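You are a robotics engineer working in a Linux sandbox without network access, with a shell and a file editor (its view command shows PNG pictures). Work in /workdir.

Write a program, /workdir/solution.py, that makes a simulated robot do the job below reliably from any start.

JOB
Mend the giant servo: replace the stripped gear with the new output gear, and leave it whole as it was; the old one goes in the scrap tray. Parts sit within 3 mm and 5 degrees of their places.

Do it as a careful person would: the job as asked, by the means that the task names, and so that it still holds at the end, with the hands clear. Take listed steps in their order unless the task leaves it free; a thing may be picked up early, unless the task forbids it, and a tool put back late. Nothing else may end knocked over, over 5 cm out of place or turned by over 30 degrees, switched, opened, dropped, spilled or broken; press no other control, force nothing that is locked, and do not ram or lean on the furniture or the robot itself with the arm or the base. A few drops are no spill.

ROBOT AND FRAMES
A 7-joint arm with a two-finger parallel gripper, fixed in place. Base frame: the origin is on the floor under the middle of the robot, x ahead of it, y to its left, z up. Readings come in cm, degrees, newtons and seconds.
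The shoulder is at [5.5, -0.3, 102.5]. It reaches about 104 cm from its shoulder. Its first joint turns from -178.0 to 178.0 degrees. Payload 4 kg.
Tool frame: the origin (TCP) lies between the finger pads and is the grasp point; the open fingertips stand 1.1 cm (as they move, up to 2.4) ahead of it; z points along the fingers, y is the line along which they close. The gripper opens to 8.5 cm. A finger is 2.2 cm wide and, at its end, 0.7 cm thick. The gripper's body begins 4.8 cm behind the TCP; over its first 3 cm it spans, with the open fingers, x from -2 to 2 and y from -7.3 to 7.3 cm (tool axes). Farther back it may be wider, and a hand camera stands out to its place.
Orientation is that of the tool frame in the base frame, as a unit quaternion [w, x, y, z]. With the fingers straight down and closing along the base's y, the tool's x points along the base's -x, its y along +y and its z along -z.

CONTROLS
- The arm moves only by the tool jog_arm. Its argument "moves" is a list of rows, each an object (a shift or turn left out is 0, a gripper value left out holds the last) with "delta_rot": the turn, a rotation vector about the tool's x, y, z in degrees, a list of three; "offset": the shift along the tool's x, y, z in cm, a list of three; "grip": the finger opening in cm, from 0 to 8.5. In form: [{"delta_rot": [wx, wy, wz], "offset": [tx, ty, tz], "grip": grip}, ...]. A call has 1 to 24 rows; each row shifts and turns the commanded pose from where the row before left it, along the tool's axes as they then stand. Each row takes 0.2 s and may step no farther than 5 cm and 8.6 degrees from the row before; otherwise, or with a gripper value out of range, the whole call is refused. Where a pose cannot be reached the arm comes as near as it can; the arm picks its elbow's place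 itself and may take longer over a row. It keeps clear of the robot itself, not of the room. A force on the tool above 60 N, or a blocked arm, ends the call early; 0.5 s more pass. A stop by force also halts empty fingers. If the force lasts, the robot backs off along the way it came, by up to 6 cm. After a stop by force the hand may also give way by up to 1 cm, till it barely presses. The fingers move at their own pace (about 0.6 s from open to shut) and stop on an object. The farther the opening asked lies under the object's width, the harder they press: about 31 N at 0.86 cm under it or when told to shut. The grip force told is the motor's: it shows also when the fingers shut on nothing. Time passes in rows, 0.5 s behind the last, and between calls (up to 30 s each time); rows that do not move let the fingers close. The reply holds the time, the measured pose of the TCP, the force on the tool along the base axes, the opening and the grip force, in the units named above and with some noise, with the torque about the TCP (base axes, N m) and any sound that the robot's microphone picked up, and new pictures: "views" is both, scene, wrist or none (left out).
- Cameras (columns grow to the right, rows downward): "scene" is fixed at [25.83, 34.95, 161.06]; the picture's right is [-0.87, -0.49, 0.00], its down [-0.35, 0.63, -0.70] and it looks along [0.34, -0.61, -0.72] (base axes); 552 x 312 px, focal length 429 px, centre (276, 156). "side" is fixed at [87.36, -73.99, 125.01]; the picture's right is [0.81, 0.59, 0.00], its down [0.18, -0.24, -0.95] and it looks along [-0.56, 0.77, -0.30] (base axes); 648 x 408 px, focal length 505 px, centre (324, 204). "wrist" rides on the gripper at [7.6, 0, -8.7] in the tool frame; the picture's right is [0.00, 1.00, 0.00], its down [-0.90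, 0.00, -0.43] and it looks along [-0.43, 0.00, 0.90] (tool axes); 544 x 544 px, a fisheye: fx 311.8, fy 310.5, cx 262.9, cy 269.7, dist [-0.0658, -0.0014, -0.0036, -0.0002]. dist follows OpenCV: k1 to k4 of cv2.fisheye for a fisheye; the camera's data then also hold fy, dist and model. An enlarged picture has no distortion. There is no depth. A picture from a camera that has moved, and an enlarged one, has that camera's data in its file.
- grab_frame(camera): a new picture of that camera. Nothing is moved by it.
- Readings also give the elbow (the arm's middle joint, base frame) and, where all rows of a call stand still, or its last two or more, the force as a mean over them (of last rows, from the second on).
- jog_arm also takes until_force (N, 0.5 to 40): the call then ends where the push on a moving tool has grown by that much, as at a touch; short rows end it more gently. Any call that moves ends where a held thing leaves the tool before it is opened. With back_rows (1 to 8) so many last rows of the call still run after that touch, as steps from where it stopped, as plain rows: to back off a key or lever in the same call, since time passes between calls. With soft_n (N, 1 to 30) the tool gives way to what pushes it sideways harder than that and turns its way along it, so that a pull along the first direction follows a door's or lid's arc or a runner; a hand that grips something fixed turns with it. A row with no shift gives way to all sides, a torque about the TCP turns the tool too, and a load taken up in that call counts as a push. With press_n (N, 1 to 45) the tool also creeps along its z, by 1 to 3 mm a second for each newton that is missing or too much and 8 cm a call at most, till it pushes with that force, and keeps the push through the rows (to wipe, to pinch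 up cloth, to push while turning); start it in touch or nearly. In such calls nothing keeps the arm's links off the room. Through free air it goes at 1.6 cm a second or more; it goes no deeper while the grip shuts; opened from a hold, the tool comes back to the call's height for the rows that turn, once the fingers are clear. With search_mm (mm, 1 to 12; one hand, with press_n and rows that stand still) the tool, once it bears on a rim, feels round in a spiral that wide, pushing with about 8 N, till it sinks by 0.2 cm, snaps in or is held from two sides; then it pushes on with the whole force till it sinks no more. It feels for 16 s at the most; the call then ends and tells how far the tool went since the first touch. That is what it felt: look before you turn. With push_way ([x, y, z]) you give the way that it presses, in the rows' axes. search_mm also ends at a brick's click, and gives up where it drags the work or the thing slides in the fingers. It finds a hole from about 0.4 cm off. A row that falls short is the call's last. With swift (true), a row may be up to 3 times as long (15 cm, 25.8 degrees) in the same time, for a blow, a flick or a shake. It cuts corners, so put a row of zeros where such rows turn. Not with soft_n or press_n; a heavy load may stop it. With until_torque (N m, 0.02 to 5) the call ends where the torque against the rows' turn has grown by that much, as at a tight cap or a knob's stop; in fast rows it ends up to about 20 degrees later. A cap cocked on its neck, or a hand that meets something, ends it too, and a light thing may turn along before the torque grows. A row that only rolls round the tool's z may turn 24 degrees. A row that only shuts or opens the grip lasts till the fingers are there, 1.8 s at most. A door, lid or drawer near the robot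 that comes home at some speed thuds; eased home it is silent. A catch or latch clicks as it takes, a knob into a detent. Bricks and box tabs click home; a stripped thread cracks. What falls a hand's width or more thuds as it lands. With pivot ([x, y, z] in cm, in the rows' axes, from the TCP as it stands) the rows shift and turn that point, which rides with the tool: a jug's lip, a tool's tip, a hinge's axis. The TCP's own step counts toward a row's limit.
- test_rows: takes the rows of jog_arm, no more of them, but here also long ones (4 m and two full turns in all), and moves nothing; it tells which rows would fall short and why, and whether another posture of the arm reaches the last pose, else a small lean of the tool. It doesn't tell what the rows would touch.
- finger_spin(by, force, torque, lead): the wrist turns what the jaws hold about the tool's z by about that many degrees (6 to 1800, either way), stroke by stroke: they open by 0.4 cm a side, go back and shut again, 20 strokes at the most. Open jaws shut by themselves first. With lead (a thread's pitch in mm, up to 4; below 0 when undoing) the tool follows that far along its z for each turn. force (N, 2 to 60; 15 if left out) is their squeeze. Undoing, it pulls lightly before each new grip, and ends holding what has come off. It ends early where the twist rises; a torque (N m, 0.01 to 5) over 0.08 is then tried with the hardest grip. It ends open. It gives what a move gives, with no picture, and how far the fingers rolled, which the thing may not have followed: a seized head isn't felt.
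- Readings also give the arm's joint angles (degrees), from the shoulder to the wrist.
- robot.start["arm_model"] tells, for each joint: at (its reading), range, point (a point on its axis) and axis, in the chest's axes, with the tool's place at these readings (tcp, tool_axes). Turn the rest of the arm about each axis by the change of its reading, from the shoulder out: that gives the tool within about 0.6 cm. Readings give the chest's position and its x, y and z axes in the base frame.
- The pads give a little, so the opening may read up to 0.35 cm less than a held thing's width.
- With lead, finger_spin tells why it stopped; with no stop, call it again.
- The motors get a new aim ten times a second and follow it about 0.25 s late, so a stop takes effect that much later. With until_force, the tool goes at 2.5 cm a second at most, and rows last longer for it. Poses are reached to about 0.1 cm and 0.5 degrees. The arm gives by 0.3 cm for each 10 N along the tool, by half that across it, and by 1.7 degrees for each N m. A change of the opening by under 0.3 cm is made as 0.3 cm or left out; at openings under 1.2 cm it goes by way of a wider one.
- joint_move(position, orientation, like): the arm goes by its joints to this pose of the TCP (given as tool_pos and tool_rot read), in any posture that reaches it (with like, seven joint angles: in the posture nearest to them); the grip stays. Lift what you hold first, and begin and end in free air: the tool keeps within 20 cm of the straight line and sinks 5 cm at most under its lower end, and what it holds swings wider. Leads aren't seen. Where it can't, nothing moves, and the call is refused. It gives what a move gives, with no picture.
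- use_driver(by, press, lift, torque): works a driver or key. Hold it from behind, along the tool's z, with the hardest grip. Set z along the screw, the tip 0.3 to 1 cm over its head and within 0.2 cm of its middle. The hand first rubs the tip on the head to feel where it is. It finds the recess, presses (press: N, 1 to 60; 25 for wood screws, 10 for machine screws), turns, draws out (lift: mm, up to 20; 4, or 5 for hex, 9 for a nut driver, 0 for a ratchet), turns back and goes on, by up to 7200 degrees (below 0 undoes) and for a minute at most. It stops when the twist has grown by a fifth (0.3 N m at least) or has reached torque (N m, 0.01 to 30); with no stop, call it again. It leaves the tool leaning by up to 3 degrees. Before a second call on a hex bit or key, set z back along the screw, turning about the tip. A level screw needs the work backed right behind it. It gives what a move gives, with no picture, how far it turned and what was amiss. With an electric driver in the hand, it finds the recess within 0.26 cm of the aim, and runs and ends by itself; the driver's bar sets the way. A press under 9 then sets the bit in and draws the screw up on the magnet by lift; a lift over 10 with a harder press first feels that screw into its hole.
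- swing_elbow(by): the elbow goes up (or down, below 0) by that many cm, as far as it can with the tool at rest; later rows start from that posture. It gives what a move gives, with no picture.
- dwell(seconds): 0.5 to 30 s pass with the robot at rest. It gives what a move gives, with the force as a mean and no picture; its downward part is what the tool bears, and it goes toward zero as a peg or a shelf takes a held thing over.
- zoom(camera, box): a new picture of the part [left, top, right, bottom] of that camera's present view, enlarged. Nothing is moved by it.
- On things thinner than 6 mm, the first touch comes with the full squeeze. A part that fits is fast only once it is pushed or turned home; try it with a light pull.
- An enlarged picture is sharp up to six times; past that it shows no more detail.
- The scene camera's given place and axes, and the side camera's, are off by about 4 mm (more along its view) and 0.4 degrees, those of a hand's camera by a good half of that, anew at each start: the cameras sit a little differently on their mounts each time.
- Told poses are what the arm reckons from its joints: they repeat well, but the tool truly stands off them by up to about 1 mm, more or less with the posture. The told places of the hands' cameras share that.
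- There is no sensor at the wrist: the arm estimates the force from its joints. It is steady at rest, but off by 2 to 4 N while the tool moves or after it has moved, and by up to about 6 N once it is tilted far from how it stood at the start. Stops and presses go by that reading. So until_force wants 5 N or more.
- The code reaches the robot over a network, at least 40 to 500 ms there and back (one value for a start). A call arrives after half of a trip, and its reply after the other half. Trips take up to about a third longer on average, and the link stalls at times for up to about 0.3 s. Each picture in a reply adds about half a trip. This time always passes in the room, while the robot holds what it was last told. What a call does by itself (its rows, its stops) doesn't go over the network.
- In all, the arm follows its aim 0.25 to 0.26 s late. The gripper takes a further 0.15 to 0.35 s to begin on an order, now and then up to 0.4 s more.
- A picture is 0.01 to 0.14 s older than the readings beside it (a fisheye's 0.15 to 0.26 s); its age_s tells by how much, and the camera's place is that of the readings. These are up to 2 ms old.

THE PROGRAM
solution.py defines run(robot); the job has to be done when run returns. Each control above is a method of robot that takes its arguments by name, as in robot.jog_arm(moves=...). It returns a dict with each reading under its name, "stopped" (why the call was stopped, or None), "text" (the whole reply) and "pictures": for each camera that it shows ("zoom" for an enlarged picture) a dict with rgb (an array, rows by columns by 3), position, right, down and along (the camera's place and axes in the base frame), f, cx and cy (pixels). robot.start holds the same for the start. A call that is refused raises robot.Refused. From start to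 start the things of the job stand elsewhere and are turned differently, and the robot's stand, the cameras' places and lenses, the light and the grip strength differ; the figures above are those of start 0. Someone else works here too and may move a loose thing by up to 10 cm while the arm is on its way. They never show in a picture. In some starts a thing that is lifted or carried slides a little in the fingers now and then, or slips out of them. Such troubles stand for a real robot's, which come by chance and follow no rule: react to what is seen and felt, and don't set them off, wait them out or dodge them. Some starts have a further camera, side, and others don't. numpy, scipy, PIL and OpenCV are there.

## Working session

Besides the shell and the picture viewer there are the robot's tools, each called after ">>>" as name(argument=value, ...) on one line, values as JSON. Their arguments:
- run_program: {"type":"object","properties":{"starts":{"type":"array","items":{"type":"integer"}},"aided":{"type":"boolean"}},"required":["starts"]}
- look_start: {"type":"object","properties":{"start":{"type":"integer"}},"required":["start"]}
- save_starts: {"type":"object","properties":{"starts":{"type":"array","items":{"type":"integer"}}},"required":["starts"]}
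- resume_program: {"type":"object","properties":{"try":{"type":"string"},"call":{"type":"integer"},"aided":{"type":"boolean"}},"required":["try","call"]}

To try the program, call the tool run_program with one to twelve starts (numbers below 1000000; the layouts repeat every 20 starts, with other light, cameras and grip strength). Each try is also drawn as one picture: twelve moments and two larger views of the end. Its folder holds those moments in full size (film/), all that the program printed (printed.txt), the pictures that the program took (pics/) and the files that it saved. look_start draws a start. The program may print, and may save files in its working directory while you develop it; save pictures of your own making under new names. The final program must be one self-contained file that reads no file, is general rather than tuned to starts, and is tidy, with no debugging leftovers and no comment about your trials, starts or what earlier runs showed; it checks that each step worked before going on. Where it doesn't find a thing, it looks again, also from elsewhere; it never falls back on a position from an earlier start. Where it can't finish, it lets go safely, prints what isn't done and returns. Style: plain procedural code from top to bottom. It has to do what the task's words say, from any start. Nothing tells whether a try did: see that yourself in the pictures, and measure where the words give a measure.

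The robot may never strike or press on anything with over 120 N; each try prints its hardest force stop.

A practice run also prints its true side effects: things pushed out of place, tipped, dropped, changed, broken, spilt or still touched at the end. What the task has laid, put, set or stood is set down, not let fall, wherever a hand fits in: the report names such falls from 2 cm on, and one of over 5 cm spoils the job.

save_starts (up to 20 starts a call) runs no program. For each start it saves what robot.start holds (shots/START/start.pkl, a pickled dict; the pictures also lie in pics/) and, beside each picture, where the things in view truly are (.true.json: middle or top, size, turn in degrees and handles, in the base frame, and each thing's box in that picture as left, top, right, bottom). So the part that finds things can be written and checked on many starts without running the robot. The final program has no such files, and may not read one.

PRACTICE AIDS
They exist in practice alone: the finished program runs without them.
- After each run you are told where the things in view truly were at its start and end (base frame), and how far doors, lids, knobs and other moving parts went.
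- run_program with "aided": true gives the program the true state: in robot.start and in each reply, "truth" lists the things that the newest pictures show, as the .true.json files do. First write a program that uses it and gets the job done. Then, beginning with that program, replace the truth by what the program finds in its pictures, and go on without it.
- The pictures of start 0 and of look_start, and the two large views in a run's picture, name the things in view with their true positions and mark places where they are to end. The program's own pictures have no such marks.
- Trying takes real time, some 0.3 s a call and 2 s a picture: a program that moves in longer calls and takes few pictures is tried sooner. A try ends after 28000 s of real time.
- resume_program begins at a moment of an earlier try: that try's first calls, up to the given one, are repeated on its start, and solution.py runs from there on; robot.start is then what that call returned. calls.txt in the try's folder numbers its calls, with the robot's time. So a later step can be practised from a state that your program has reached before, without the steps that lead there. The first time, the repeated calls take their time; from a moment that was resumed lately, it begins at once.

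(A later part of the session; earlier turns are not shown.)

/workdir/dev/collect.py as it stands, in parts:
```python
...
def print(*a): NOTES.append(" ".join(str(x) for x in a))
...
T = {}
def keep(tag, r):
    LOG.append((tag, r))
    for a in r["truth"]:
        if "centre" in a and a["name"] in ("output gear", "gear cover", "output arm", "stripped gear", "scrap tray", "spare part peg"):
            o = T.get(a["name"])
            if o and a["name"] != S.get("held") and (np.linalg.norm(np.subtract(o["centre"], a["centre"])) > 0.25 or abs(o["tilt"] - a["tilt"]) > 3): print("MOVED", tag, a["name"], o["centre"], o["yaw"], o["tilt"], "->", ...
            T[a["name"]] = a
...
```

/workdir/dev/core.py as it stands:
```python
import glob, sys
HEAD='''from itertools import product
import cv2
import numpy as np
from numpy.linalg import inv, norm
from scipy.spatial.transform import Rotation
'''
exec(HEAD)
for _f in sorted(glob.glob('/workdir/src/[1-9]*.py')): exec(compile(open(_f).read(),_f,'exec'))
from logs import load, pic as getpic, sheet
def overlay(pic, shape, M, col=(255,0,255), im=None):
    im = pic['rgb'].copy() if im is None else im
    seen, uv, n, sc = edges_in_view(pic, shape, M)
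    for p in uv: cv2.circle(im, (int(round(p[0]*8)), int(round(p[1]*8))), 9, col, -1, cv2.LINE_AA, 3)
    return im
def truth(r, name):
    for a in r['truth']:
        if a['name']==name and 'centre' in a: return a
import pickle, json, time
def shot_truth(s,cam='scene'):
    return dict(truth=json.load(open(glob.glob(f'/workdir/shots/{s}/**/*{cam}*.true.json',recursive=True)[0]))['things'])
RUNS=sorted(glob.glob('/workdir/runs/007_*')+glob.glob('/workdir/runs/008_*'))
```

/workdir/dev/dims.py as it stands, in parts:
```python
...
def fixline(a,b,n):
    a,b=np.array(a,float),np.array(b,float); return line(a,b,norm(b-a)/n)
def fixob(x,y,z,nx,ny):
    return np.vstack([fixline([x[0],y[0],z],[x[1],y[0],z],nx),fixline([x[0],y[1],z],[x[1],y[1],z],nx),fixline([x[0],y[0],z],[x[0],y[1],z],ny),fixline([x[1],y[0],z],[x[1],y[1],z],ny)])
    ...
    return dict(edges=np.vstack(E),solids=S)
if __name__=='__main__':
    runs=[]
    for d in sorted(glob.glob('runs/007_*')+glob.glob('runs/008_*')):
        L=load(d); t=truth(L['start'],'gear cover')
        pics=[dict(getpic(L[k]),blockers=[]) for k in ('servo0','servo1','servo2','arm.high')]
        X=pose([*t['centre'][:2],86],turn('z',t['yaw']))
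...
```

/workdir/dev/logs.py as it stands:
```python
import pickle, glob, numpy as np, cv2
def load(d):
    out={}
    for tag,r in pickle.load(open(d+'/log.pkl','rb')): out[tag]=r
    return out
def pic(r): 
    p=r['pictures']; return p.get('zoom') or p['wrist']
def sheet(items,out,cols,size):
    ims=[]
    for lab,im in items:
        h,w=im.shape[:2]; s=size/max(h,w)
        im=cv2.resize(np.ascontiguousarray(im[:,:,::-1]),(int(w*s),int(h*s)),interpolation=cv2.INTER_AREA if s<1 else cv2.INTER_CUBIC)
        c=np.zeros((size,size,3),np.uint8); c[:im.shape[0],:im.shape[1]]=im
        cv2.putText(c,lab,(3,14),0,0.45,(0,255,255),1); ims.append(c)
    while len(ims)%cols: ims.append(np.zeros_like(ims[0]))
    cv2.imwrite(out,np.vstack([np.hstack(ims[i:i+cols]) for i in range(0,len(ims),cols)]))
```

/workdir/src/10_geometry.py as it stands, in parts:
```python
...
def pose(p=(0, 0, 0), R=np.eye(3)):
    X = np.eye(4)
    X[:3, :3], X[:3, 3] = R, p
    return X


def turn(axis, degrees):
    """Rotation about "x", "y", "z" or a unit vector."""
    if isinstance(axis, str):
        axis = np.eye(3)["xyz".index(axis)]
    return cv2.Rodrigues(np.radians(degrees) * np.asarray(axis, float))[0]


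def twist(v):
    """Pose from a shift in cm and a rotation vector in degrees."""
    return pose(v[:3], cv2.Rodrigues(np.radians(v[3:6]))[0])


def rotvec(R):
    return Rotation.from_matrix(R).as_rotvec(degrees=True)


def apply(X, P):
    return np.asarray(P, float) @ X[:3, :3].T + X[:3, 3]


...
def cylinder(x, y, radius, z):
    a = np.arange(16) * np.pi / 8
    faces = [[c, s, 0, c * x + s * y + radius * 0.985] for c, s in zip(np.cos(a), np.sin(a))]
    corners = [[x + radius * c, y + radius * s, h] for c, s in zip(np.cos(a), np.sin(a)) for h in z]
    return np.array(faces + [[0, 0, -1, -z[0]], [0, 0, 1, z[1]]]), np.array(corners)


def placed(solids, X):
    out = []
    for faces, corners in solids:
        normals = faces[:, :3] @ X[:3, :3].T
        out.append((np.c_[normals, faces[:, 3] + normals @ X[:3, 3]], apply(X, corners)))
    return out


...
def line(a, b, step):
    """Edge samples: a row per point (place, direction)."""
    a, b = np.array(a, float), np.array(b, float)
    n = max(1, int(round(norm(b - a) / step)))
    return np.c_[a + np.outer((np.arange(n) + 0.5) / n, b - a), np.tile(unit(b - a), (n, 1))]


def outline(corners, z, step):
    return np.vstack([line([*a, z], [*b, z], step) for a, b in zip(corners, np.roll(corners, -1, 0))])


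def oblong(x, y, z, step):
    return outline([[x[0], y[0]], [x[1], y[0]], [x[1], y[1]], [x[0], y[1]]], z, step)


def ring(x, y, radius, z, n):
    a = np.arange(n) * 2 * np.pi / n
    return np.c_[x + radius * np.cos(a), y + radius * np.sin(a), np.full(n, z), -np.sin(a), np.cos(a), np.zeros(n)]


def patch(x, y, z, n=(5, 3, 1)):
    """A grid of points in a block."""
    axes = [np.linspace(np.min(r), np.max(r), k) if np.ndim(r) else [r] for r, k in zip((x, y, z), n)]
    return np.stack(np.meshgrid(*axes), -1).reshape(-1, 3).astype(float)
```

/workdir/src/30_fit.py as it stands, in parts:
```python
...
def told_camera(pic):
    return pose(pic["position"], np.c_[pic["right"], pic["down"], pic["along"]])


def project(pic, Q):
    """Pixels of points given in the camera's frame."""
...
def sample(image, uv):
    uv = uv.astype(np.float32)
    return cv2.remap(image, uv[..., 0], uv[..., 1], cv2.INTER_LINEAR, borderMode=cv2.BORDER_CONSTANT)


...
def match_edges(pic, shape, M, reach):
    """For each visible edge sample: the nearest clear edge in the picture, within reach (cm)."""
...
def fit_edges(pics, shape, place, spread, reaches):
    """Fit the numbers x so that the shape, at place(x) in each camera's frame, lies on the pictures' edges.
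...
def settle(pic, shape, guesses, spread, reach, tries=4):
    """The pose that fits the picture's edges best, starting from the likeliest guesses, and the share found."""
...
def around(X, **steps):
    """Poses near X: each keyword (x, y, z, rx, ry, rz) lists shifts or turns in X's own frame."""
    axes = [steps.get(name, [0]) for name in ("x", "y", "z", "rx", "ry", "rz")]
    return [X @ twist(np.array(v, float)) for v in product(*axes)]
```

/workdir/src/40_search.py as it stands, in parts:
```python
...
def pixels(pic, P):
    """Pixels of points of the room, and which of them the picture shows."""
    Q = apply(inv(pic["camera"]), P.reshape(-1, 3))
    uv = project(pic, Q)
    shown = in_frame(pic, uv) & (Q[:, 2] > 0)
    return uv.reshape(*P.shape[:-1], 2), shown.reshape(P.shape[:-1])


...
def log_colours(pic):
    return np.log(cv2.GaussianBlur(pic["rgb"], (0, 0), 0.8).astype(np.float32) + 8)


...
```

View /workdir/dev/s.png

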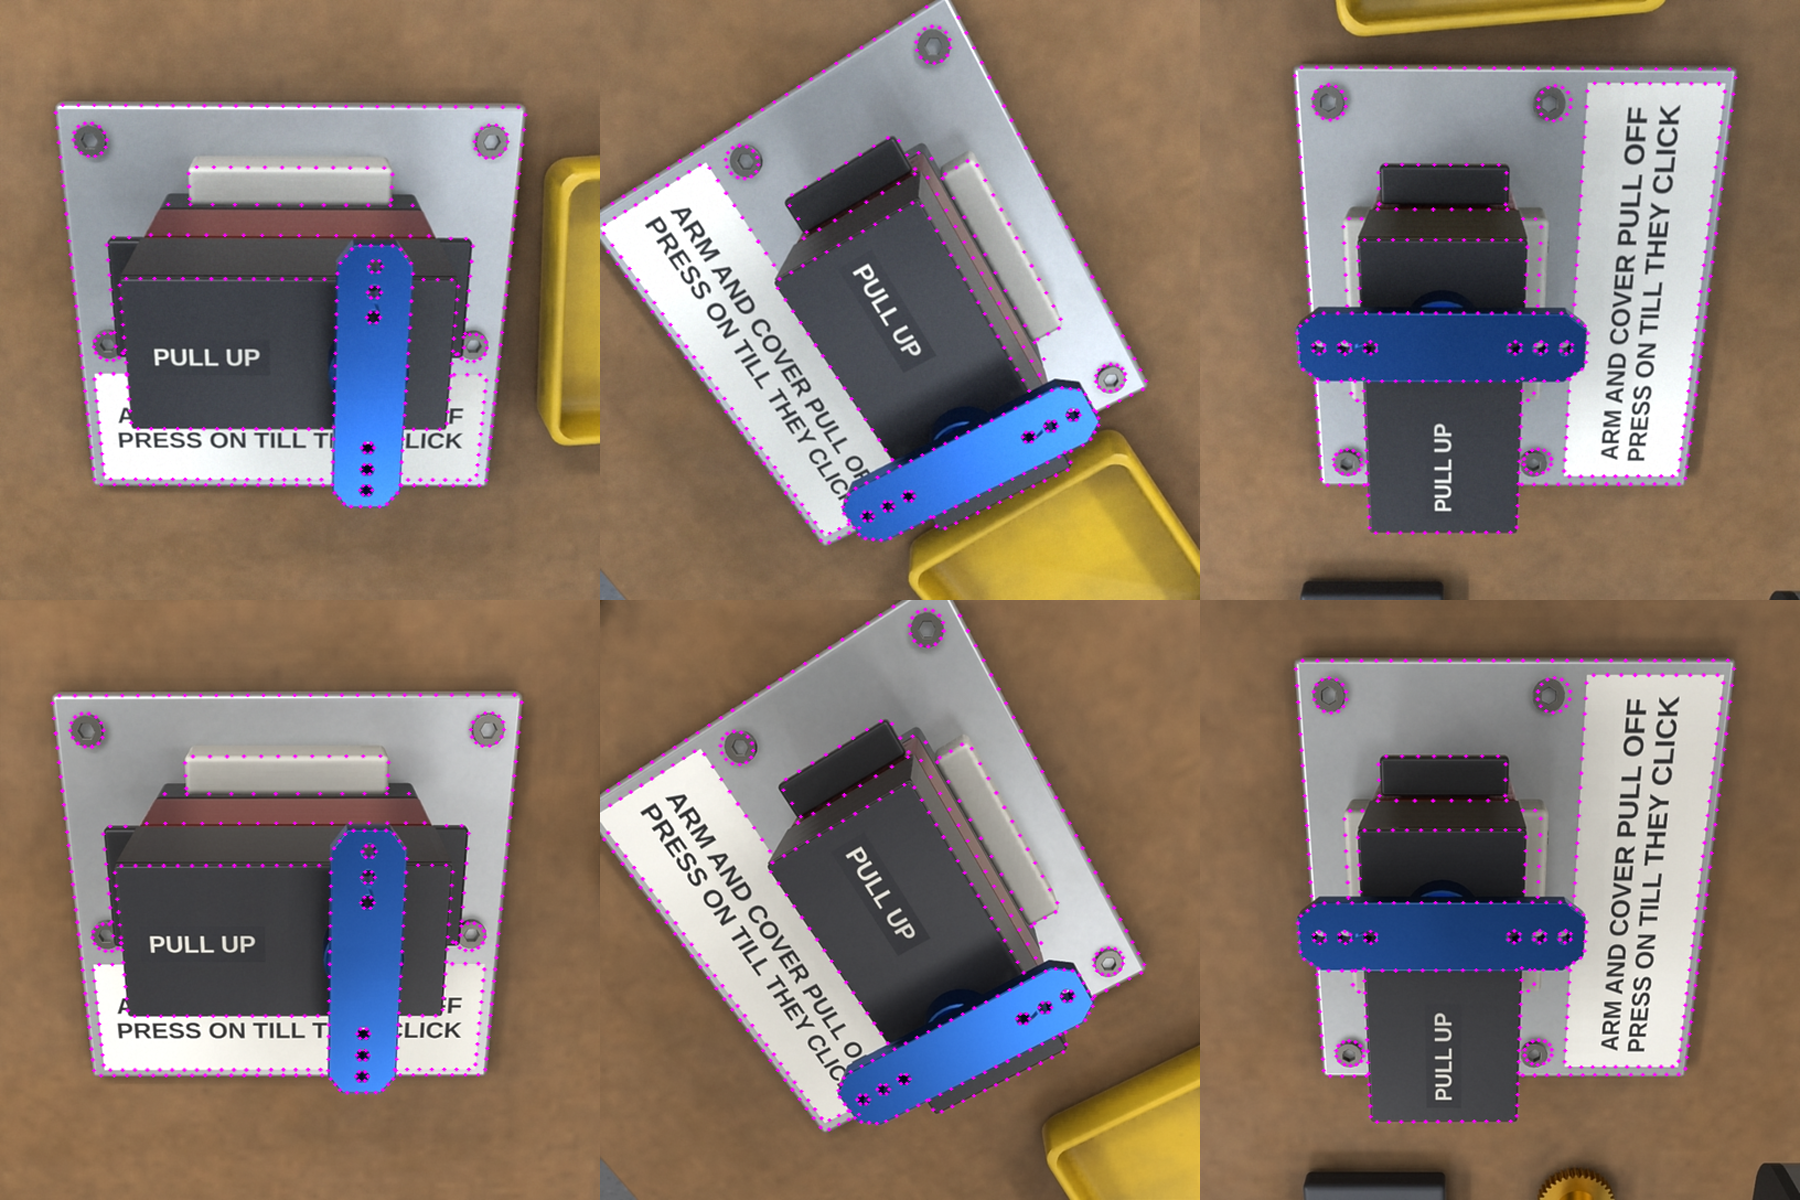

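```bash
cd /workdir && cat > dev/dims3.py <<'E'
import sys; sys.path.insert(0,'dev')
from core import *
from dims import fixline, fixob
D=dict(px=6.15,py1=3.84,py0=-7.71,pz=0.55,lx=5.8,ly1=-3.81,ly0=-7.44,lz=0.62,sx=5.3,sy=3.0,sy0=2.85,sr=0.43,sz=0.75,kx=2.58,ky=2.7,kz=2.15,ex=4.3,ey=1.48,ez=4.49,rz=2.3,cx=3.39,cy=1.69,cz=8.05,bz=5.0,bx=3.4,by=1.7,
       ax=2.8,ay=0.7,ac=0.4,acy=0.3,az=9.37,h1=1.4,h2=1.9,h3=2.4,hr=0.123, tr=0.22,tz=8.95,cr=0.41,gx=3.17,gy=1.47,gz=5.3,shx=1.6)
def shape(d,state):
    E=[fixob((-d['px'],d['px']),(d['py0'],d['py1']),d['pz'],30,30),fixob((-d['lx'],d['lx']),(d['ly0'],d['ly1']),d['lz'],30,10)]
    E+=[ring(a*d['sx'],b,d['sr'],d['sz'],14) for a in(-1,1) for b in(-d['sy0'],d['sy'])]
    E+=[fixob((-d['kx'],d['kx']),(-d['ky'],d['ky']),d['kz'],12,16),fixob((-d['ex'],d['ex']),(-d['ey'],d['ey']),d['ez'],24,8),fixob((-3.4,3.4),(-1.7,1.7),d['rz'],12,8)]
    E+=[fixob((-d['bx'],d['bx']),(-d['by'],d['by']),d['bz'],16,8),ring(d['shx'],0,d['tr'],d['tz'],12)]
    S=[box((-3.4,3.4),(-1.7,1.7),(0.6,5)),box((-d['kx'],d['kx']),(-d['ky'],d['ky']),(0.6,d['kz'])),box((-d['ex'],d['ex']),(-d['ey'],d['ey']),(d['ez']-.45,d['ez'])),cylinder(1.6,0,.3,(5,8.9))]
    if state==0:
        E+=[fixob((-d['gx'],d['gx']),(-d['gy'],d['gy']),d['gz'],16,8)]; S+=[cylinder(1.6,0,1.2,(6.3,6.8)),cylinder(-.1,0,1.2,(5.6,6.2)),cylinder(-1.6,0,1.0,(6,6.8))]
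    if state>=1:
        E+=[fixob((-d['cx'],d['cx']),(-d['cy'],d['cy']),d['cz'],24,12),ring(d['shx'],0,d['cr'],d['cz'],16)]; S+=[box((-3.4,3.4),(-1.7,1.7),(5,8.05))]
    if state>=2:
        c=[(d['ay'],d['ax']-d['ac']),(d['ay']-d['acy'],d['ax'])]; c=c+[(-x,y) for x,y in c[::-1]]; c=c+[(-x,-y) for x,y in c]
        E+=[fixline([d['shx']+a[0],a[1],d['az']],[d['shx']+b[0],b[1],d['az']],n) for a,b,n in zip(c,c[1:]+c[:1],[3,4,3,18]*2)]
        E+=[ring(d['shx'],s*d[h],d['hr'],d['az'],6) for s in(-1,1) for h in('h1','h2','h3')]
        S+=[box((0.9,2.3),(-2.75,2.75),(8.97,9.35)),cylinder(1.6,0,.8,(8,9))]
    return dict(edges=np.vstack(E),solids=S)
if __name__=='__main__':
    items=[]; CAL={}
    for d in RUNS:
        L=load(d); t=truth(L['start'],'gear cover')
        X=pose([*t['centre'][:2],86],turn('z',t['yaw'])); qs=[]
        for k,st in (('servo0',2),('servo1',2),('servo2',2),('arm.high',2),('cover.high',1),('open',0),('old.high',0)):
            if k not in L or (d.endswith('7') and st<2): continue
            p=dict(getpic(L[k]),blockers=[]); p['camera']=told_camera(p); g=np.arange(-.75,.8,.25)
            Y,q=settle(p,shape(D,st),around(X,x=g,y=g,z=[-.4,0,.4]),[.4]*3+[.5]*3,.25); items.append([p,inv(p['camera'])@Y,st,d,k,X]); qs.append(q)
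        print(d[-10:],np.round(qs,2)); del L
    keys=[k for k in D if k not in('cz','ax','h3','h1','h2','shx')]
    for it in range(8):
        H=np.eye(len(keys))/0.3**2; gr=np.zeros(len(keys)); shs=[shape(D,s) for s in range(3)]; dshs=[[shape({**D,k:D[k]+.01},s)['edges'] for k in keys] for s in range(3)]; qs=[]
        for item in items:
            p,M,s=item[:3]; sh=shs[s]; dsh=dshs[s]
            x,q=fit_edges([p],sh,lambda x:[M@twist(x)],[.1]*3+[.1]*3,[.1,.06]); M=item[1]=M@twist(x); qs.append(q)
            seen,tg,n,off,st,sc=match_edges(p,sh,M,[.2,.15,.12,.08,.06,.05,.05,.05][it])
            f=lambda E,M:((project(p,apply(M,E[seen,:3]))-tg)*n).sum(1)
            r=f(sh['edges'],M); J=np.stack([(f(E,M)-r)/.01 for E in dsh],1); K=np.stack([(f(sh['edges'],M@twist(.01*e))-r)/.01 for e in np.eye(6)],1)
            w=st/((3 if it<2 else 1)**2+r**2); A=K.T@(K*w[:,None])+np.eye(6)/.3**2; B=J.T@(K*w[:,None])
            H+=J.T@(J*w[:,None])-B@inv(A)@B.T; gr+=J.T@(w*r)-B@inv(A)@(K.T@(w*r))
        for k,s in zip(keys,-np.linalg.solve(H,gr)): D[k]+=s
        print(np.mean(qs))
    print({k:round(float(v),3) for k,v in D.items()})
    from scipy.optimize import least_squares
    P=patch((-4,4),(-3,3),(1,9),(2,2,2))
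    for d in RUNS:
        its=[i for i in items if i[3]==d]
        res=lambda x:np.concatenate([(apply(inv(i[0]['camera']@twist(x[:6]))@i[5]@twist(np.r_[x[6:8],0,0,0,x[8]]),P)-apply(i[1],P)).ravel() for i in its]+[x[3:6]*.03])
        x=least_squares(res,np.zeros(9)).x; r=res(x)[:-3].reshape(len(its),-1,3)
        print(d[-10:],np.round(x,2),np.round(norm(r.mean(1),axis=1),2)); CAL[d]=(twist(x[:6]),its[0][5]@twist(np.r_[x[6:8],0,0,0,x[8]]))
    pickle.dump(CAL,open('dev/cal.pkl','wb'))
    sheet([('',overlay(p,shape(D,s),M)) for p,M,s,*_ in items[21:28][1:]],'dev/s.png',3,600)
E
time python dev/dims3.py
```

```text
007_start1 [0.84 0.77 0.79 0.61 0.69 0.73 0.56]
007_start4 [0.86 0.78 0.85 0.78 0.67 0.74 0.55]
08_start14 [0.84 0.78 0.82 0.73 0.68 0.71 0.46]
08_start16 [0.88 0.79 0.83 0.69 0.67 0.76 0.6 ]
08_start18 [0.85 0.77 0.85 0.74 0.68 0.75 0.56]
08_start19 [0.85 0.81 0.83 0.67 0.69 0.75 0.57]
008_start2 [0.85 0.78 0.86 0.69 0.69 0.77 0.65]
008_start3 [0.88 0.79 0.86 0.78 0.71 0.77 0.53]
008_start7 [0.79 0.76 0.74 0.73]
008_start9 [0.82 0.74 0.8  0.73 0.71 0.72 0.5 ]
0.7372524937442507
0.7766407565581529
0.8105233012796382
0.8345769016521456
0.8495890100068139
0.8527993547217747
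0.8671413442996672
0.8759144989520988
{'px': 6.165, 'py1': 3.962, 'py0': -7.569, 'pz': 0.527, 'lx': 5.809, 'ly1': -3.706, 'ly0': -7.321, 'lz': 0.596, 'sx': 5.309, 'sy': 3.097, 'sy0': 2.703, 'sr': 0.424, 'sz': 0.797, 'kx': 2.582, 'ky': 2.692, 'kz': 2.118, 'ex': 4.311, 'ey': 1.509, 'ez': 4.467, 'rz': 2.249, 'cx': 3.389, 'cy': 1.696, 'cz': 8.05, 'bz': 4.894, 'bx': 3.376, 'by': 1.7, 'ax': 2.8, 'ay': 0.697, 'ac': 0.402, 'acy': 0.301, 'az': 9.4, 'h1': 1.4, 'h2': 1.9, 'h3': 2.4, 'hr': 0.123, 'tr': 0.228, 'tz': 8.87, 'cr': 0.394, 'gx': 3.193, 'gy': 1.441, 'gz': 5.31, 'shx': 1.6}
007_start1 [ 0.28  0.11  0.14  0.33 -1.    1.41  0.03  0.04 -1.45] [0.01 0.04 0.03 0.08 0.02 0.04 0.04]
007_start4 [-0.1  -0.08  0.51  0.08 -0.01 -0.07 -0.04 -0.03 -0.18] [0.03 0.02 0.02 0.06 0.03 0.03 0.05]
08_start14 [-0.13  0.09  0.06 -0.17 -0.1   0.15  0.06 -0.02 -0.27] [0.03 0.05 0.02 0.03 0.04 0.03 0.05]
08_start16 [ 0.16 -0.19  0.    0.17  0.19  0.03 -0.01 -0.02 -0.09] [0.03 0.02 0.05 0.05 0.03 0.02 0.03]
08_start18 [ 0.06  0.02 -0.44 -0.04 -0.01 -0.34 -0.01  0.01  0.18] [0.03 0.06 0.05 0.02 0.01 0.02 0.03]
08_start19 [ 0.2  -0.07 -0.3  -0.14 -0.38  0.82  0.05 -0.05 -0.84] [0.05 0.06 0.03 0.11 0.09 0.05 0.04]
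008_start2 [ 0.29  0.13  0.37 -0.01 -0.23  0.5  -0.07  0.05 -0.68] [0.01 0.04 0.02 0.02 0.04 0.   0.03]
008_start3 [ 0.34  0.14 -0.06  0.18 -0.18  0.25 -0.07 -0.02 -0.19] [0.02 0.03 0.04 0.01 0.02 0.03 0.02]
008_start7 [ 0.09 -0.29  0.08 -0.   -0.81  1.17  0.02  0.02 -1.45] [0.02 0.01 0.02 0.04]
008_start9 [-0.13  0.17 -0.02 -0.08 -0.42  0.6   0.09 -0.04 -0.53] [0.02 0.04 0.03 0.03 0.04 0.05 0.12]
real	0m32.270s
user	0m30.827s
sys	0m1.160s
```

View /workdir/dev/s.png

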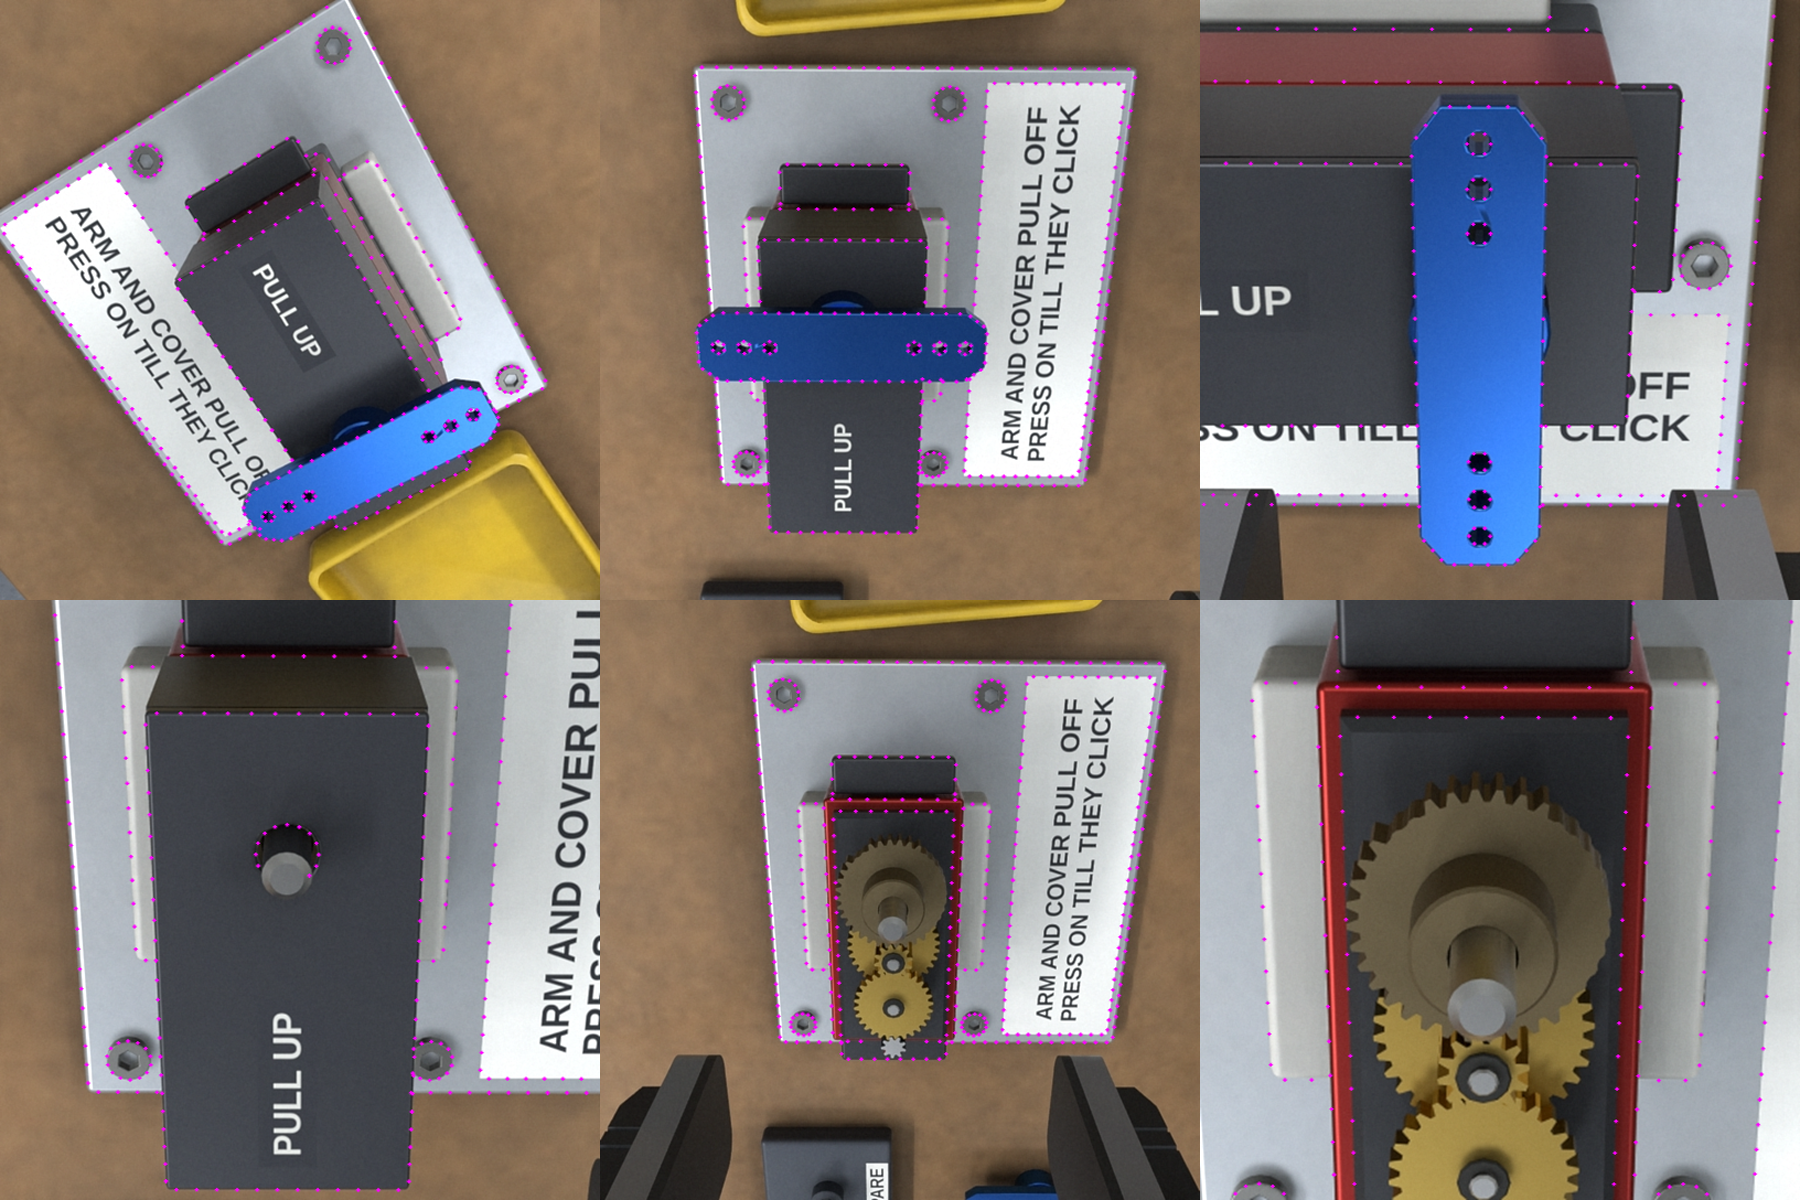

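```bash
cd /workdir && cat > src/20_shapes.py <<'E'
# ---------------------------------------------------------------- the things of the job
# The servo's frame lies on the bench under the middle of the cover, x toward the output shaft.
# A loose part's frame lies in the middle of its underside, x along its length.

SHAFT, SHAFT_TOP, COVER_TOP, BAR_TOP = 1.6, 8.95, 8.05, 9.4

BASE = dict(
    edges=np.vstack([oblong((-6.165, 6.165), (-7.57, 3.965), 0.53, 0.45), oblong((-5.8, 5.8), (-7.31, -3.7), 0.6, 0.4),
                     *[ring(x, y, 0.425, 0.8, 14) for x in (-5.3, 5.3) for y in (-2.7, 3.1)],
                     oblong((-2.58, 2.58), (-2.69, 2.69), 2.12, 0.35), oblong((-4.31, 4.31), (-1.5, 1.5), 4.47, 0.35),
                     oblong((-3.38, 3.38), (-1.7, 1.7), 4.9, 0.35), ring(SHAFT, 0, 0.22, SHAFT_TOP, 12)]),
    solids=[box((-6.2, 6.2), (-7.6, 4), (0, 0.53)), box((-3.4, 3.4), (-1.7, 1.7), (0.5, 4.9)),
            box((-2.58, 2.58), (-2.69, 2.69), (0.5, 2.12)), box((-4.31, 4.31), (-1.5, 1.5), (4, 4.47)),
            box((-3.1, 1.1), (-1.2, 1.2), (4.9, 7)), cylinder(SHAFT, 0, 0.3, (4.9, SHAFT_TOP))])

COVER = dict(
    edges=np.vstack([oblong((-3.39, 3.39), (-1.695, 1.695), 3.05, 0.2), oblong((-3.39, 3.39), (-1.695, 1.695), 0, 0.3),
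                     *[line((x, y, 0), (x, y, 3.05), 0.3) for x in (-3.39, 3.39) for y in (-1.695, 1.695)],
                     ring(SHAFT, 0, 0.395, 3.05, 24)]),
    solids=[box((-3.39, 3.39), (-1.695, 1.695), (0, 3.05))])

BAR = [(2.8, 0.4), (2.4, 0.7), (-2.4, 0.7), (-2.8, 0.4), (-2.8, -0.4), (-2.4, -0.7), (2.4, -0.7), (2.8, -0.4)]
ARM = dict(
    edges=np.vstack([outline(BAR, 1.3, 0.14), outline(BAR, 0.9, 0.3), ring(0, 0, 0.8, 0, 20),
                     *[ring(x, 0, 0.123, 1.3, 8) for x in (-2.4, -1.9, -1.4, 1.4, 1.9, 2.4)]]),
    solids=[box((-2.4, 2.4), (-0.7, 0.7), (0.9, 1.3)), box((-2.8, 2.8), (-0.4, 0.4), (0.9, 1.3)),
            cylinder(0, 0, 0.8, (0, 0.9))])

GEAR = dict(
    edges=np.vstack([ring(0, 0, 0.68, 1.4, 48), ring(0, 0, 0.33, 1.4, 36), ring(0, 0, 0.7, 0.5, 24),
                     ring(0, 0, 1.15, 0.5, 48), ring(0, 0, 1.15, 0, 36), ring(0, 0, 0.33, 0, 24)]),
    solids=[cylinder(0, 0, 1.15, (0, 0.5)), cylinder(0, 0, 0.69, (0.5, 1.4))])

TRAY = dict(
    edges=np.vstack([oblong((-3.95, 3.95), (-3.95, 3.95), 1.95, 0.3), oblong((-3.65, 3.65), (-3.65, 3.65), 1.95, 0.4),
                     oblong((-3.95, 3.95), (-3.95, 3.95), 0.05, 0.5)]),
    solids=[box((-3.95, 3.95), (-3.95, 3.95), (0, 1.95))])

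# Points on the blue bar, the dark cover, the pale plate and the wood round it.
SERVO_MARKS = [patch((SHAFT - 0.3, SHAFT + 0.3), (-2.3, 2.3), BAR_TOP, (2, 7, 1)),
               patch((-2.9, 0), (-1.2, 1.2), COVER_TOP, (4, 2, 1)),
               oblong((-5.6, 5.6), (-7.0, 3.4), 0.6, 1.4)[:, :3],
               oblong((-7.0, 7.0), (-8.4, 4.8), 0.0, 1.6)[:, :3]]


def joined(pieces):
    """One shape out of (shape, pose) pairs."""
    return dict(edges=np.vstack([np.c_[apply(X, shape["edges"][:, :3]), shape["edges"][:, 3:] @ X[:3, :3].T]
                                 for shape, X in pieces]),
                solids=[solid for shape, X in pieces for solid in placed(shape["solids"], X)])


def fingertips(gap):
    """How far the fingertips stand ahead of the TCP."""
    return np.sqrt(5.7 ** 2 - (gap / 2 - 0.5) ** 2) - 3.28


def hand_solids(gap):
    """Pads, fingers, links and body of the gripper in the tool's frame."""
    tip, g = fingertips(gap), gap / 2
    solids = [box((-2, 2), (-g - 3.1, g + 3.1), (-9, -4.8)), cylinder(0, 0, 3.9, (-16, -8.3))]
    for side in (-1, 1):
        for x, y, z in [(1.12, (g, g + 0.75), (tip - 3.8, tip)), (0.9, (g + 0.7, g + 1.5), (tip - 3.8, tip - 0.2)),
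                        (1.4, (g + 0.2, g + 2.6), (-4.8, tip - 3.9))]:
            solids.append(box((-x, x), sorted((side * y[0], side * y[1])), z))
    return solids
E
cat >> dev/core.py <<'E'
CAL=pickle.load(open('/workdir/dev/cal.pkl','rb')) if glob.glob('/workdir/dev/cal.pkl') else {}
NOMCAM=pose([7.6,0,-8.7],np.array([[0,1,0],[-.902,0,-.431],[-.431,0,.902]]).T)
def prep(d,L,k,gap=8.5):
    p=dict(getpic(L[k])); C=CAL[d][0]; told=told_camera(p); p['camera']=told@C; p['tool']=told@inv(NOMCAM)
    p['blockers']=placed(hand_solids(gap),inv(NOMCAM@C)); return p
def draw_solids(p,solids,im=None,col=(0,255,0)):
    im=p['rgb'].copy() if im is None else im
    for f,c in solids:
        pts=np.vstack([c[i]+(c[j]-c[i])*t for i in range(len(c)) for j in range(i) for t in (0,.25,.5,.75,1)]); pts=pts[pts[:,2]>0.5]
        if len(pts): cv2.polylines(im,[cv2.convexHull(np.clip(project(p,pts),-3000,3000).astype(np.int32))],True,col,1,cv2.LINE_AA)
    return im
E
cat > dev/t.py <<'E'
import sys; sys.path.insert(0,'dev')
from core import *
d='/workdir/runs/008_start3'; L=load(d)
CAL.update({('/workdir/'+k if not k.startswith('/') else k):v for k,v in list(CAL.items())})
its=[]
for k,g in (('servo0.full',8.5),('cover.high.full',5.5),('cover.lifted.full',3.39),('new.lifted.full',1.3),('new.lifted',1.3),('cover.gripped',3.39)):
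    p=prep(d,L,k,g); its.append((k,draw_solids(p,p['blockers'],cv2.convertScaleAbs(p['rgb'],alpha=1.6))))
sheet(its,'dev/s.png',3,560)
E
python dev/t.py
```

```text
(no output)
```

View /workdir/dev/s.png

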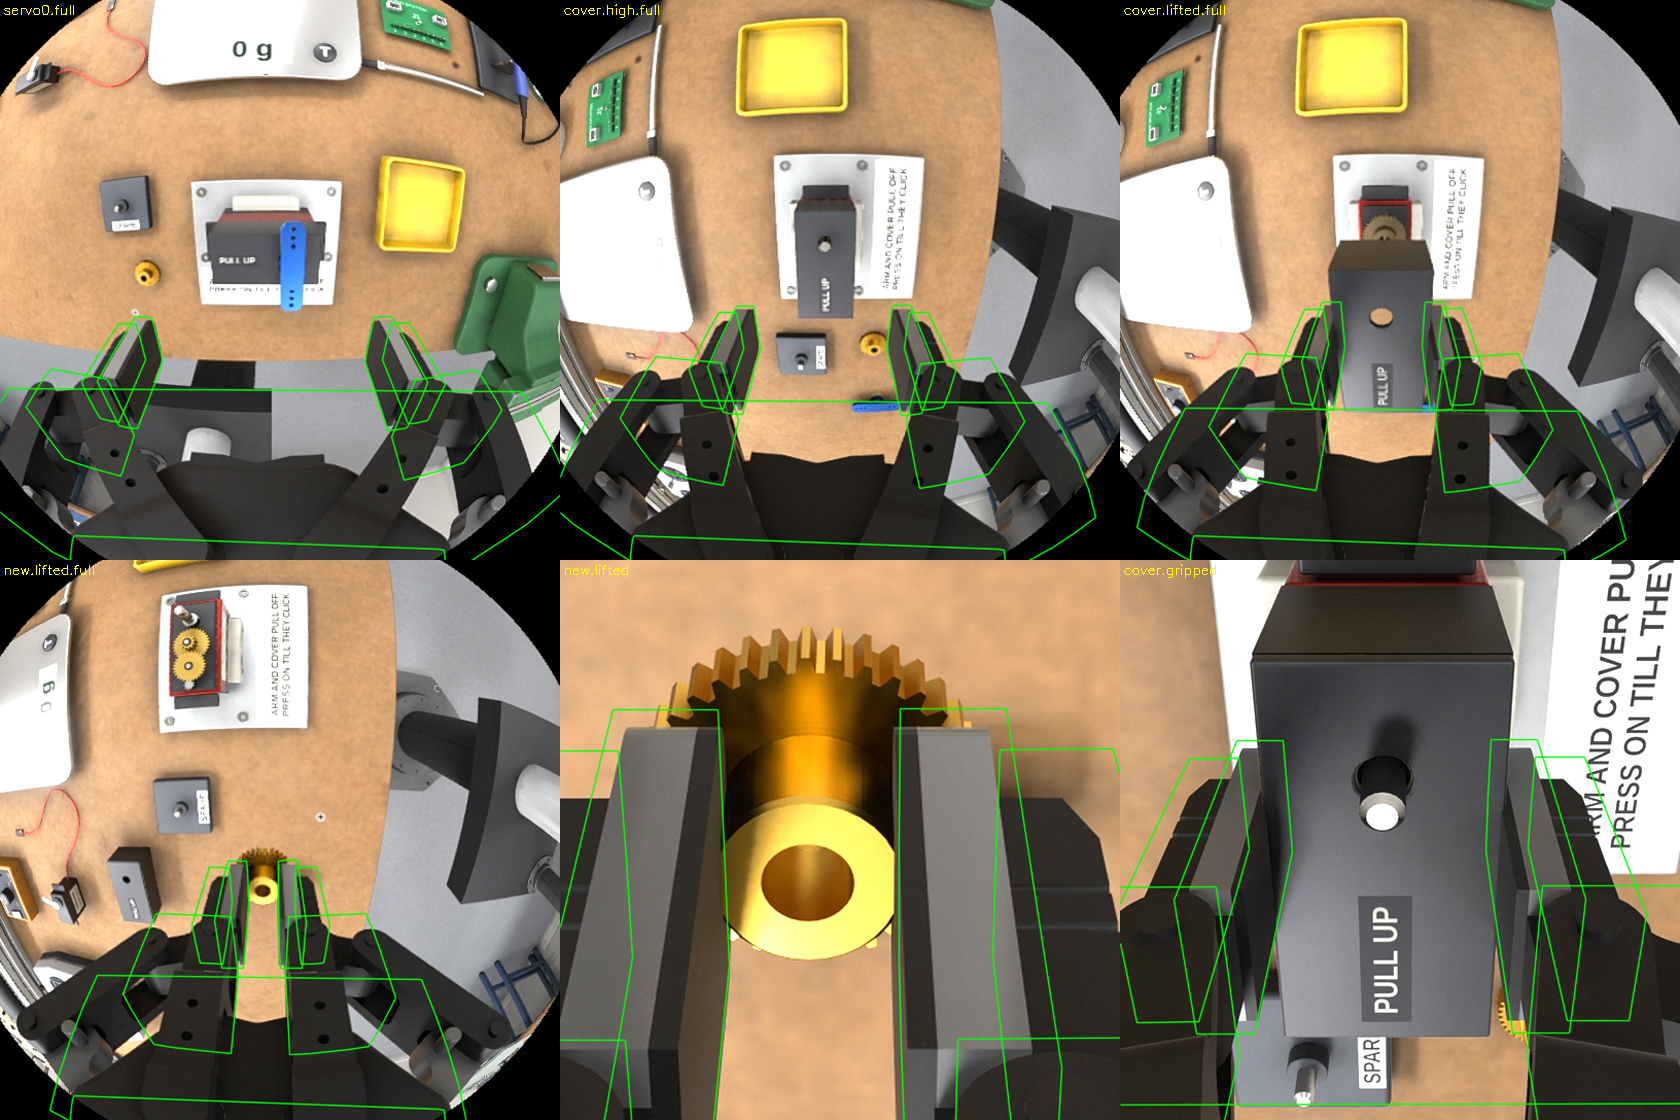

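```bash
cd /workdir && python - <<'E'
import re
s=open('src/20_shapes.py').read()
i=s.index('def hand_solids')
s=s[:i]+'''def hand_solids(gap):
    """Pads, fingers, links and body of the gripper in the tool's frame."""
    tip, g = fingertips(gap), gap / 2
    solids = [box((-3, 3), (-4, 4), (-16, -7))]
    for side in (-1, 1):
        for x, y, z in [(1.12, (g, g + 0.75), (tip - 3.8, tip)), (0.8, (g + 0.7, g + 1.5), (tip - 3.8, tip - 0.2)),
                        (1.4, (g + 0.2, g + 2.8), (-4.8, tip - 3.9)), (1.4, (g + 2, 5.2 + g / 2), (-4.8, -3.2)),
                        (2, (min(g, 2), 7.3), (-9, -4.8))]:
            solids.append(box((-x, x), sorted((side * y[0], side * y[1])), z))
    return solids
'''
open('src/20_shapes.py','w').write(s)
s=open('dev/core.py').read()
s=s.replace("NOMCAM=","CAL={('/workdir/'+k if not k.startswith('/') else k):v for k,v in CAL.items()}\nNOMCAM=",1)
s+='''
HEIGHT={'output gear':1.4,'stripped gear':1.4,'gear cover':3.05,'output arm':1.3}
SH={'output gear':GEAR,'stripped gear':GEAR,'gear cover':COVER,'output arm':ARM}
def true_pose(a):
    return pose(np.array(a['centre'])-[0,0,HEIGHT[a['name']]/2],turn('z',a['yaw']+(90 if a['name']=='output arm' else 0)))
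'''
open('dev/core.py','w').write(s)
E
cat > dev/t.py <<'E'
import sys; sys.path.insert(0,'dev')
from core import *
np.set_printoptions(precision=2,suppress=True,linewidth=200)
for d in RUNS:
    L=load(d); p=prep(d,L,'overview.full'); S=CAL[d][1]
    uv,sh=pixels(p,apply(S,oblong((-7.5,7.5),(-9,5.3),0,.5)[:,:3])[None]); wood=np.median(sample(log_colours(p),uv)[0],0)
    print(d[-10:],'wood',np.exp(wood).round()-8)
    for k,n in (('new.high','output gear'),('new.lifted','output gear'),('old.placed.full','stripped gear'),('old.high','stripped gear'),('cover2.high','gear cover'),('arm2.high','output arm')):
        if k not in L or RUNS.index(d)%2: continue
        p=prep(d,L,k,3.2); a=truth(L[k],n)
        if not a: continue
        M=inv(p['camera'])@true_pose(a); m=np.zeros(p['rgb'].shape[:2],np.uint8)
        for f,c in SH[n]['solids']: cv2.fillConvexPoly(m,cv2.convexHull(project(p,apply(M,c)).astype(np.int32)),1)
        for f,c in placed(hand_solids(1.4 if 'lifted' in k else 3.2),inv(NOMCAM@CAL[d][0]))[1:]:
            if c[:,2].min()>2: cv2.fillConvexPoly(m,cv2.convexHull(project(p,c).astype(np.int32)),0)
        m=cv2.erode(m,np.ones((5,5)))>0
        l=(log_colours(p)-wood)[m]; q=lambda v:np.percentile(v,[5,25,50,75,95])
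        print('   ',k.ljust(16),'du',q(l[:,0]-l[:,1]),'dv',q(l[:,1]-l[:,2]),'G',q(l[:,1]))
E
python dev/t.py
```

```text
007_start1 wood [135. 104.  72.]
    new.high         du [-0.02 -0.01  0.    0.06  0.22] dv [0.53 0.58 0.6  0.71 0.98] G [-1.32 -0.12  0.14  0.23  0.28]
    new.lifted       du [-0.24 -0.08  0.08  0.16  0.31] dv [-0.01  0.38  0.6   1.21  1.76] G [-1.68 -0.87 -0.47  0.62  0.85]
    old.placed.full  du [-0.12 -0.11 -0.07  0.    0.07] dv [-0.03  0.    0.06  0.27  0.66] G [-1.65 -1.25 -0.94 -0.58 -0.27]
    old.high         du [-0.2  -0.12 -0.11 -0.1  -0.05] dv [-0.23 -0.01 -0.    0.01  0.12] G [-0.89 -0.42 -0.25 -0.14  0.16]
    cover2.high      du [-0.27 -0.26 -0.25 -0.24 -0.04] dv [-0.36 -0.36 -0.35 -0.33 -0.05] G [-0.75 -0.4  -0.38 -0.34 -0.28]
    arm2.high        du [-0.95 -0.92 -0.91 -0.9  -0.23] dv [-0.9  -0.89 -0.88 -0.86 -0.43] G [-0.43 -0.31 -0.21 -0.07  0.09]
007_start4 wood [144. 112.  83.]
08_start14 wood [124.  98.  69.]
    new.high         du [-0.    0.01  0.04  0.08  0.14] dv [0.54 0.58 0.62 0.74 1.04] G [-0.64 -0.23 -0.13 -0.04  0.09]
    new.lifted       du [-0.19 -0.05  0.11  0.18  0.35] dv [0.05 0.5  0.69 1.19 1.7 ] G [-1.67 -0.92 -0.55  0.63  0.87]
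    old.placed.full  du [-0.12 -0.11 -0.08 -0.02  0.07] dv [-0.03 -0.01  0.03  0.2   0.6 ] G [-1.7  -1.29 -0.81 -0.49 -0.25]
    old.high         du [-0.21 -0.11 -0.11 -0.1  -0.05] dv [-0.25 -0.01 -0.    0.01  0.1 ] G [-0.95 -0.46 -0.25 -0.1   0.14]
    cover2.high      du [-0.25 -0.25 -0.24 -0.24 -0.04] dv [-0.36 -0.35 -0.33 -0.33 -0.07] G [-0.81 -0.4  -0.36 -0.32 -0.21]
    arm2.high        du [-0.96 -0.94 -0.93 -0.92 -0.06] dv [-0.9  -0.89 -0.89 -0.88 -0.16] G [-0.47 -0.4  -0.33 -0.28 -0.18]
08_start16 wood [165. 133. 101.]
08_start18 wood [138. 107.  78.]
    new.high         du [-0.12 -0.08 -0.06 -0.05  0.06] dv [-0.02  0.44  0.51  0.52  0.59] G [-1.57  0.39  0.51  0.61  0.68]
    new.lifted       du [-0.09 -0.03 -0.01  0.07  0.15] dv [-0.01  0.53  0.61  0.68  1.06] G [-1.7  -0.96 -0.79 -0.53 -0.09]
    old.placed.full  du [-0.12 -0.11 -0.07 -0.    0.07] dv [-0.04 -0.01  0.05  0.25  0.64] G [-1.7  -1.38 -0.98 -0.56 -0.28]
    old.high         du [-0.21 -0.12 -0.11 -0.1  -0.04] dv [-0.24 -0.02 -0.01  0.01  0.12] G [-1.13 -0.67 -0.43 -0.26 -0.06]
    cover2.high      du [-0.27 -0.25 -0.25 -0.24 -0.03] dv [-0.36 -0.35 -0.34 -0.33 -0.06] G [-0.87 -0.44 -0.4  -0.35 -0.24]
    arm2.high        du [-0.98 -0.96 -0.95 -0.93 -0.42] dv [-0.91 -0.9  -0.9  -0.89 -0.62] G [-0.63 -0.59 -0.53 -0.48 -0.39]
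08_start19 wood [136. 103.  68.]
008_start2 wood [115.  94.  69.]
    new.high         du [-0.02 -0.01  0.01  0.07  0.18] dv [0.51 0.56 0.58 0.69 1.03] G [-0.96 -0.01  0.17  0.26  0.31]
    new.lifted       du [-0.08 -0.03  0.14  0.19  0.38] dv [0.04 0.52 0.69 1.22 1.77] G [-1.92 -0.99 -0.55  0.07  0.66]
    old.placed.full  du [-0.13 -0.11 -0.08 -0.02  0.06] dv [-0.03 -0.    0.05  0.23  0.63] G [-1.86 -1.1  -0.8  -0.5  -0.19]
    old.high         du [-0.2  -0.12 -0.11 -0.1  -0.04] dv [-0.23 -0.01  0.    0.02  0.1 ] G [-0.89 -0.39 -0.21 -0.08  0.18]
    cover2.high      du [-0.26 -0.25 -0.24 -0.23 -0.01] dv [-0.35 -0.34 -0.33 -0.32 -0.01] G [-0.76 -0.37 -0.32 -0.28 -0.2 ]
    arm2.high        du [-1.   -0.97 -0.95 -0.92 -0.04] dv [-0.92 -0.91 -0.9  -0.89 -0.06] G [-0.39 -0.31 -0.25 -0.17 -0.06]
008_start3 wood [126.  97.  69.]
008_start7 wood [152. 116.  85.]
008_start9 wood [123. 100.  72.]
```

```bash
cd /workdir && cat > dev/t.py <<'E'
import sys; sys.path.insert(0,'dev')
from core import *
d=RUNS[7]; L=load(d); S=CAL[d][1]
def rect(p,X,xr,yr,z,s=200):
    xs=np.arange(xr[0],xr[1],1/s); ys=np.arange(yr[1],yr[0],-1/s); G=np.stack([*np.meshgrid(xs,ys),np.full((len(ys),len(xs)),z)],-1)
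    im=sample(p['rgb'],pixels(p,apply(X,G))[0]); im=cv2.convertScaleAbs(im,alpha=1.2)
    for x in np.arange(np.ceil(xr[0]*2)/2,xr[1],.5): cv2.line(im,(int((x-xr[0])*s),0),(int((x-xr[0])*s),12),(255,0,0),1); cv2.putText(im,f'{x:.1f}',(int((x-xr[0])*s)+2,22),0,.4,(255,0,0))
    for y in np.arange(np.ceil(yr[0]*2)/2,yr[1],.5): cv2.line(im,(0,int((yr[1]-y)*s)),(12,int((yr[1]-y)*s)),(255,0,0),1); cv2.putText(im,f'{y:.1f}',(14,int((yr[1]-y)*s)),0,.4,(255,0,0))
    return im
p=prep(d,L,'cover.high',5.5); sh=joined([(BASE,np.eye(4)),(COVER,pose([0,0,5]))])
X,q=settle(p,sh,[S],[.1]*6,.1); print(q)
a=rect(p,X,(-3.5,2.5),(-1,1),8.05)
g=rect(p,X,(-3.5,2.5),(-.15,.15),8.05)[30:,:,1].mean(0); e=np.flatnonzero(np.diff(g>150)); print(np.round(-3.5+(e+.5)/200,3))
g=rect(p,X,(-2.85,-2.7),(-.5,.5),8.05)[:,:,1].max(1); e=np.flatnonzero(np.diff(g>170)); print(np.round(.5-(e+.5)/200,3))
p=prep(d,L,'new.hover',3.6); t=true_pose(truth(L['new.hover'],'output gear'))
g=np.arange(-.3,.31,.1); X,q=settle(p,GEAR,around(t,x=g,y=g),[.3,.3,.1,2,2,.01],.15); print(q,(inv(t)@X)[:3,3],rotvec((inv(t)@X)[:3,:3]))
b=np.hstack([rect(p,X,(-1.5,1.5),(-1.5,1.5),z) for z in (.5,1.4)])
cv2.imwrite('dev/s.png',np.vstack([a,b])[:,:,::-1])
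E
python dev/t.py
```

```text
0.8448568201644715
[-2.802 -2.712 -2.452 -2.367 -2.232 -2.148 -2.077 -1.992 -1.758 -1.672
 -1.292 -1.208 -1.078 -0.987 -0.918 -0.828]
[ 0.188 -0.178]
0.5356659994002122 [ 0.02386905 -0.02717977 -0.04856327] [ 8.81649487e-01 -3.31432350e+00 -2.63921105e-07]
```

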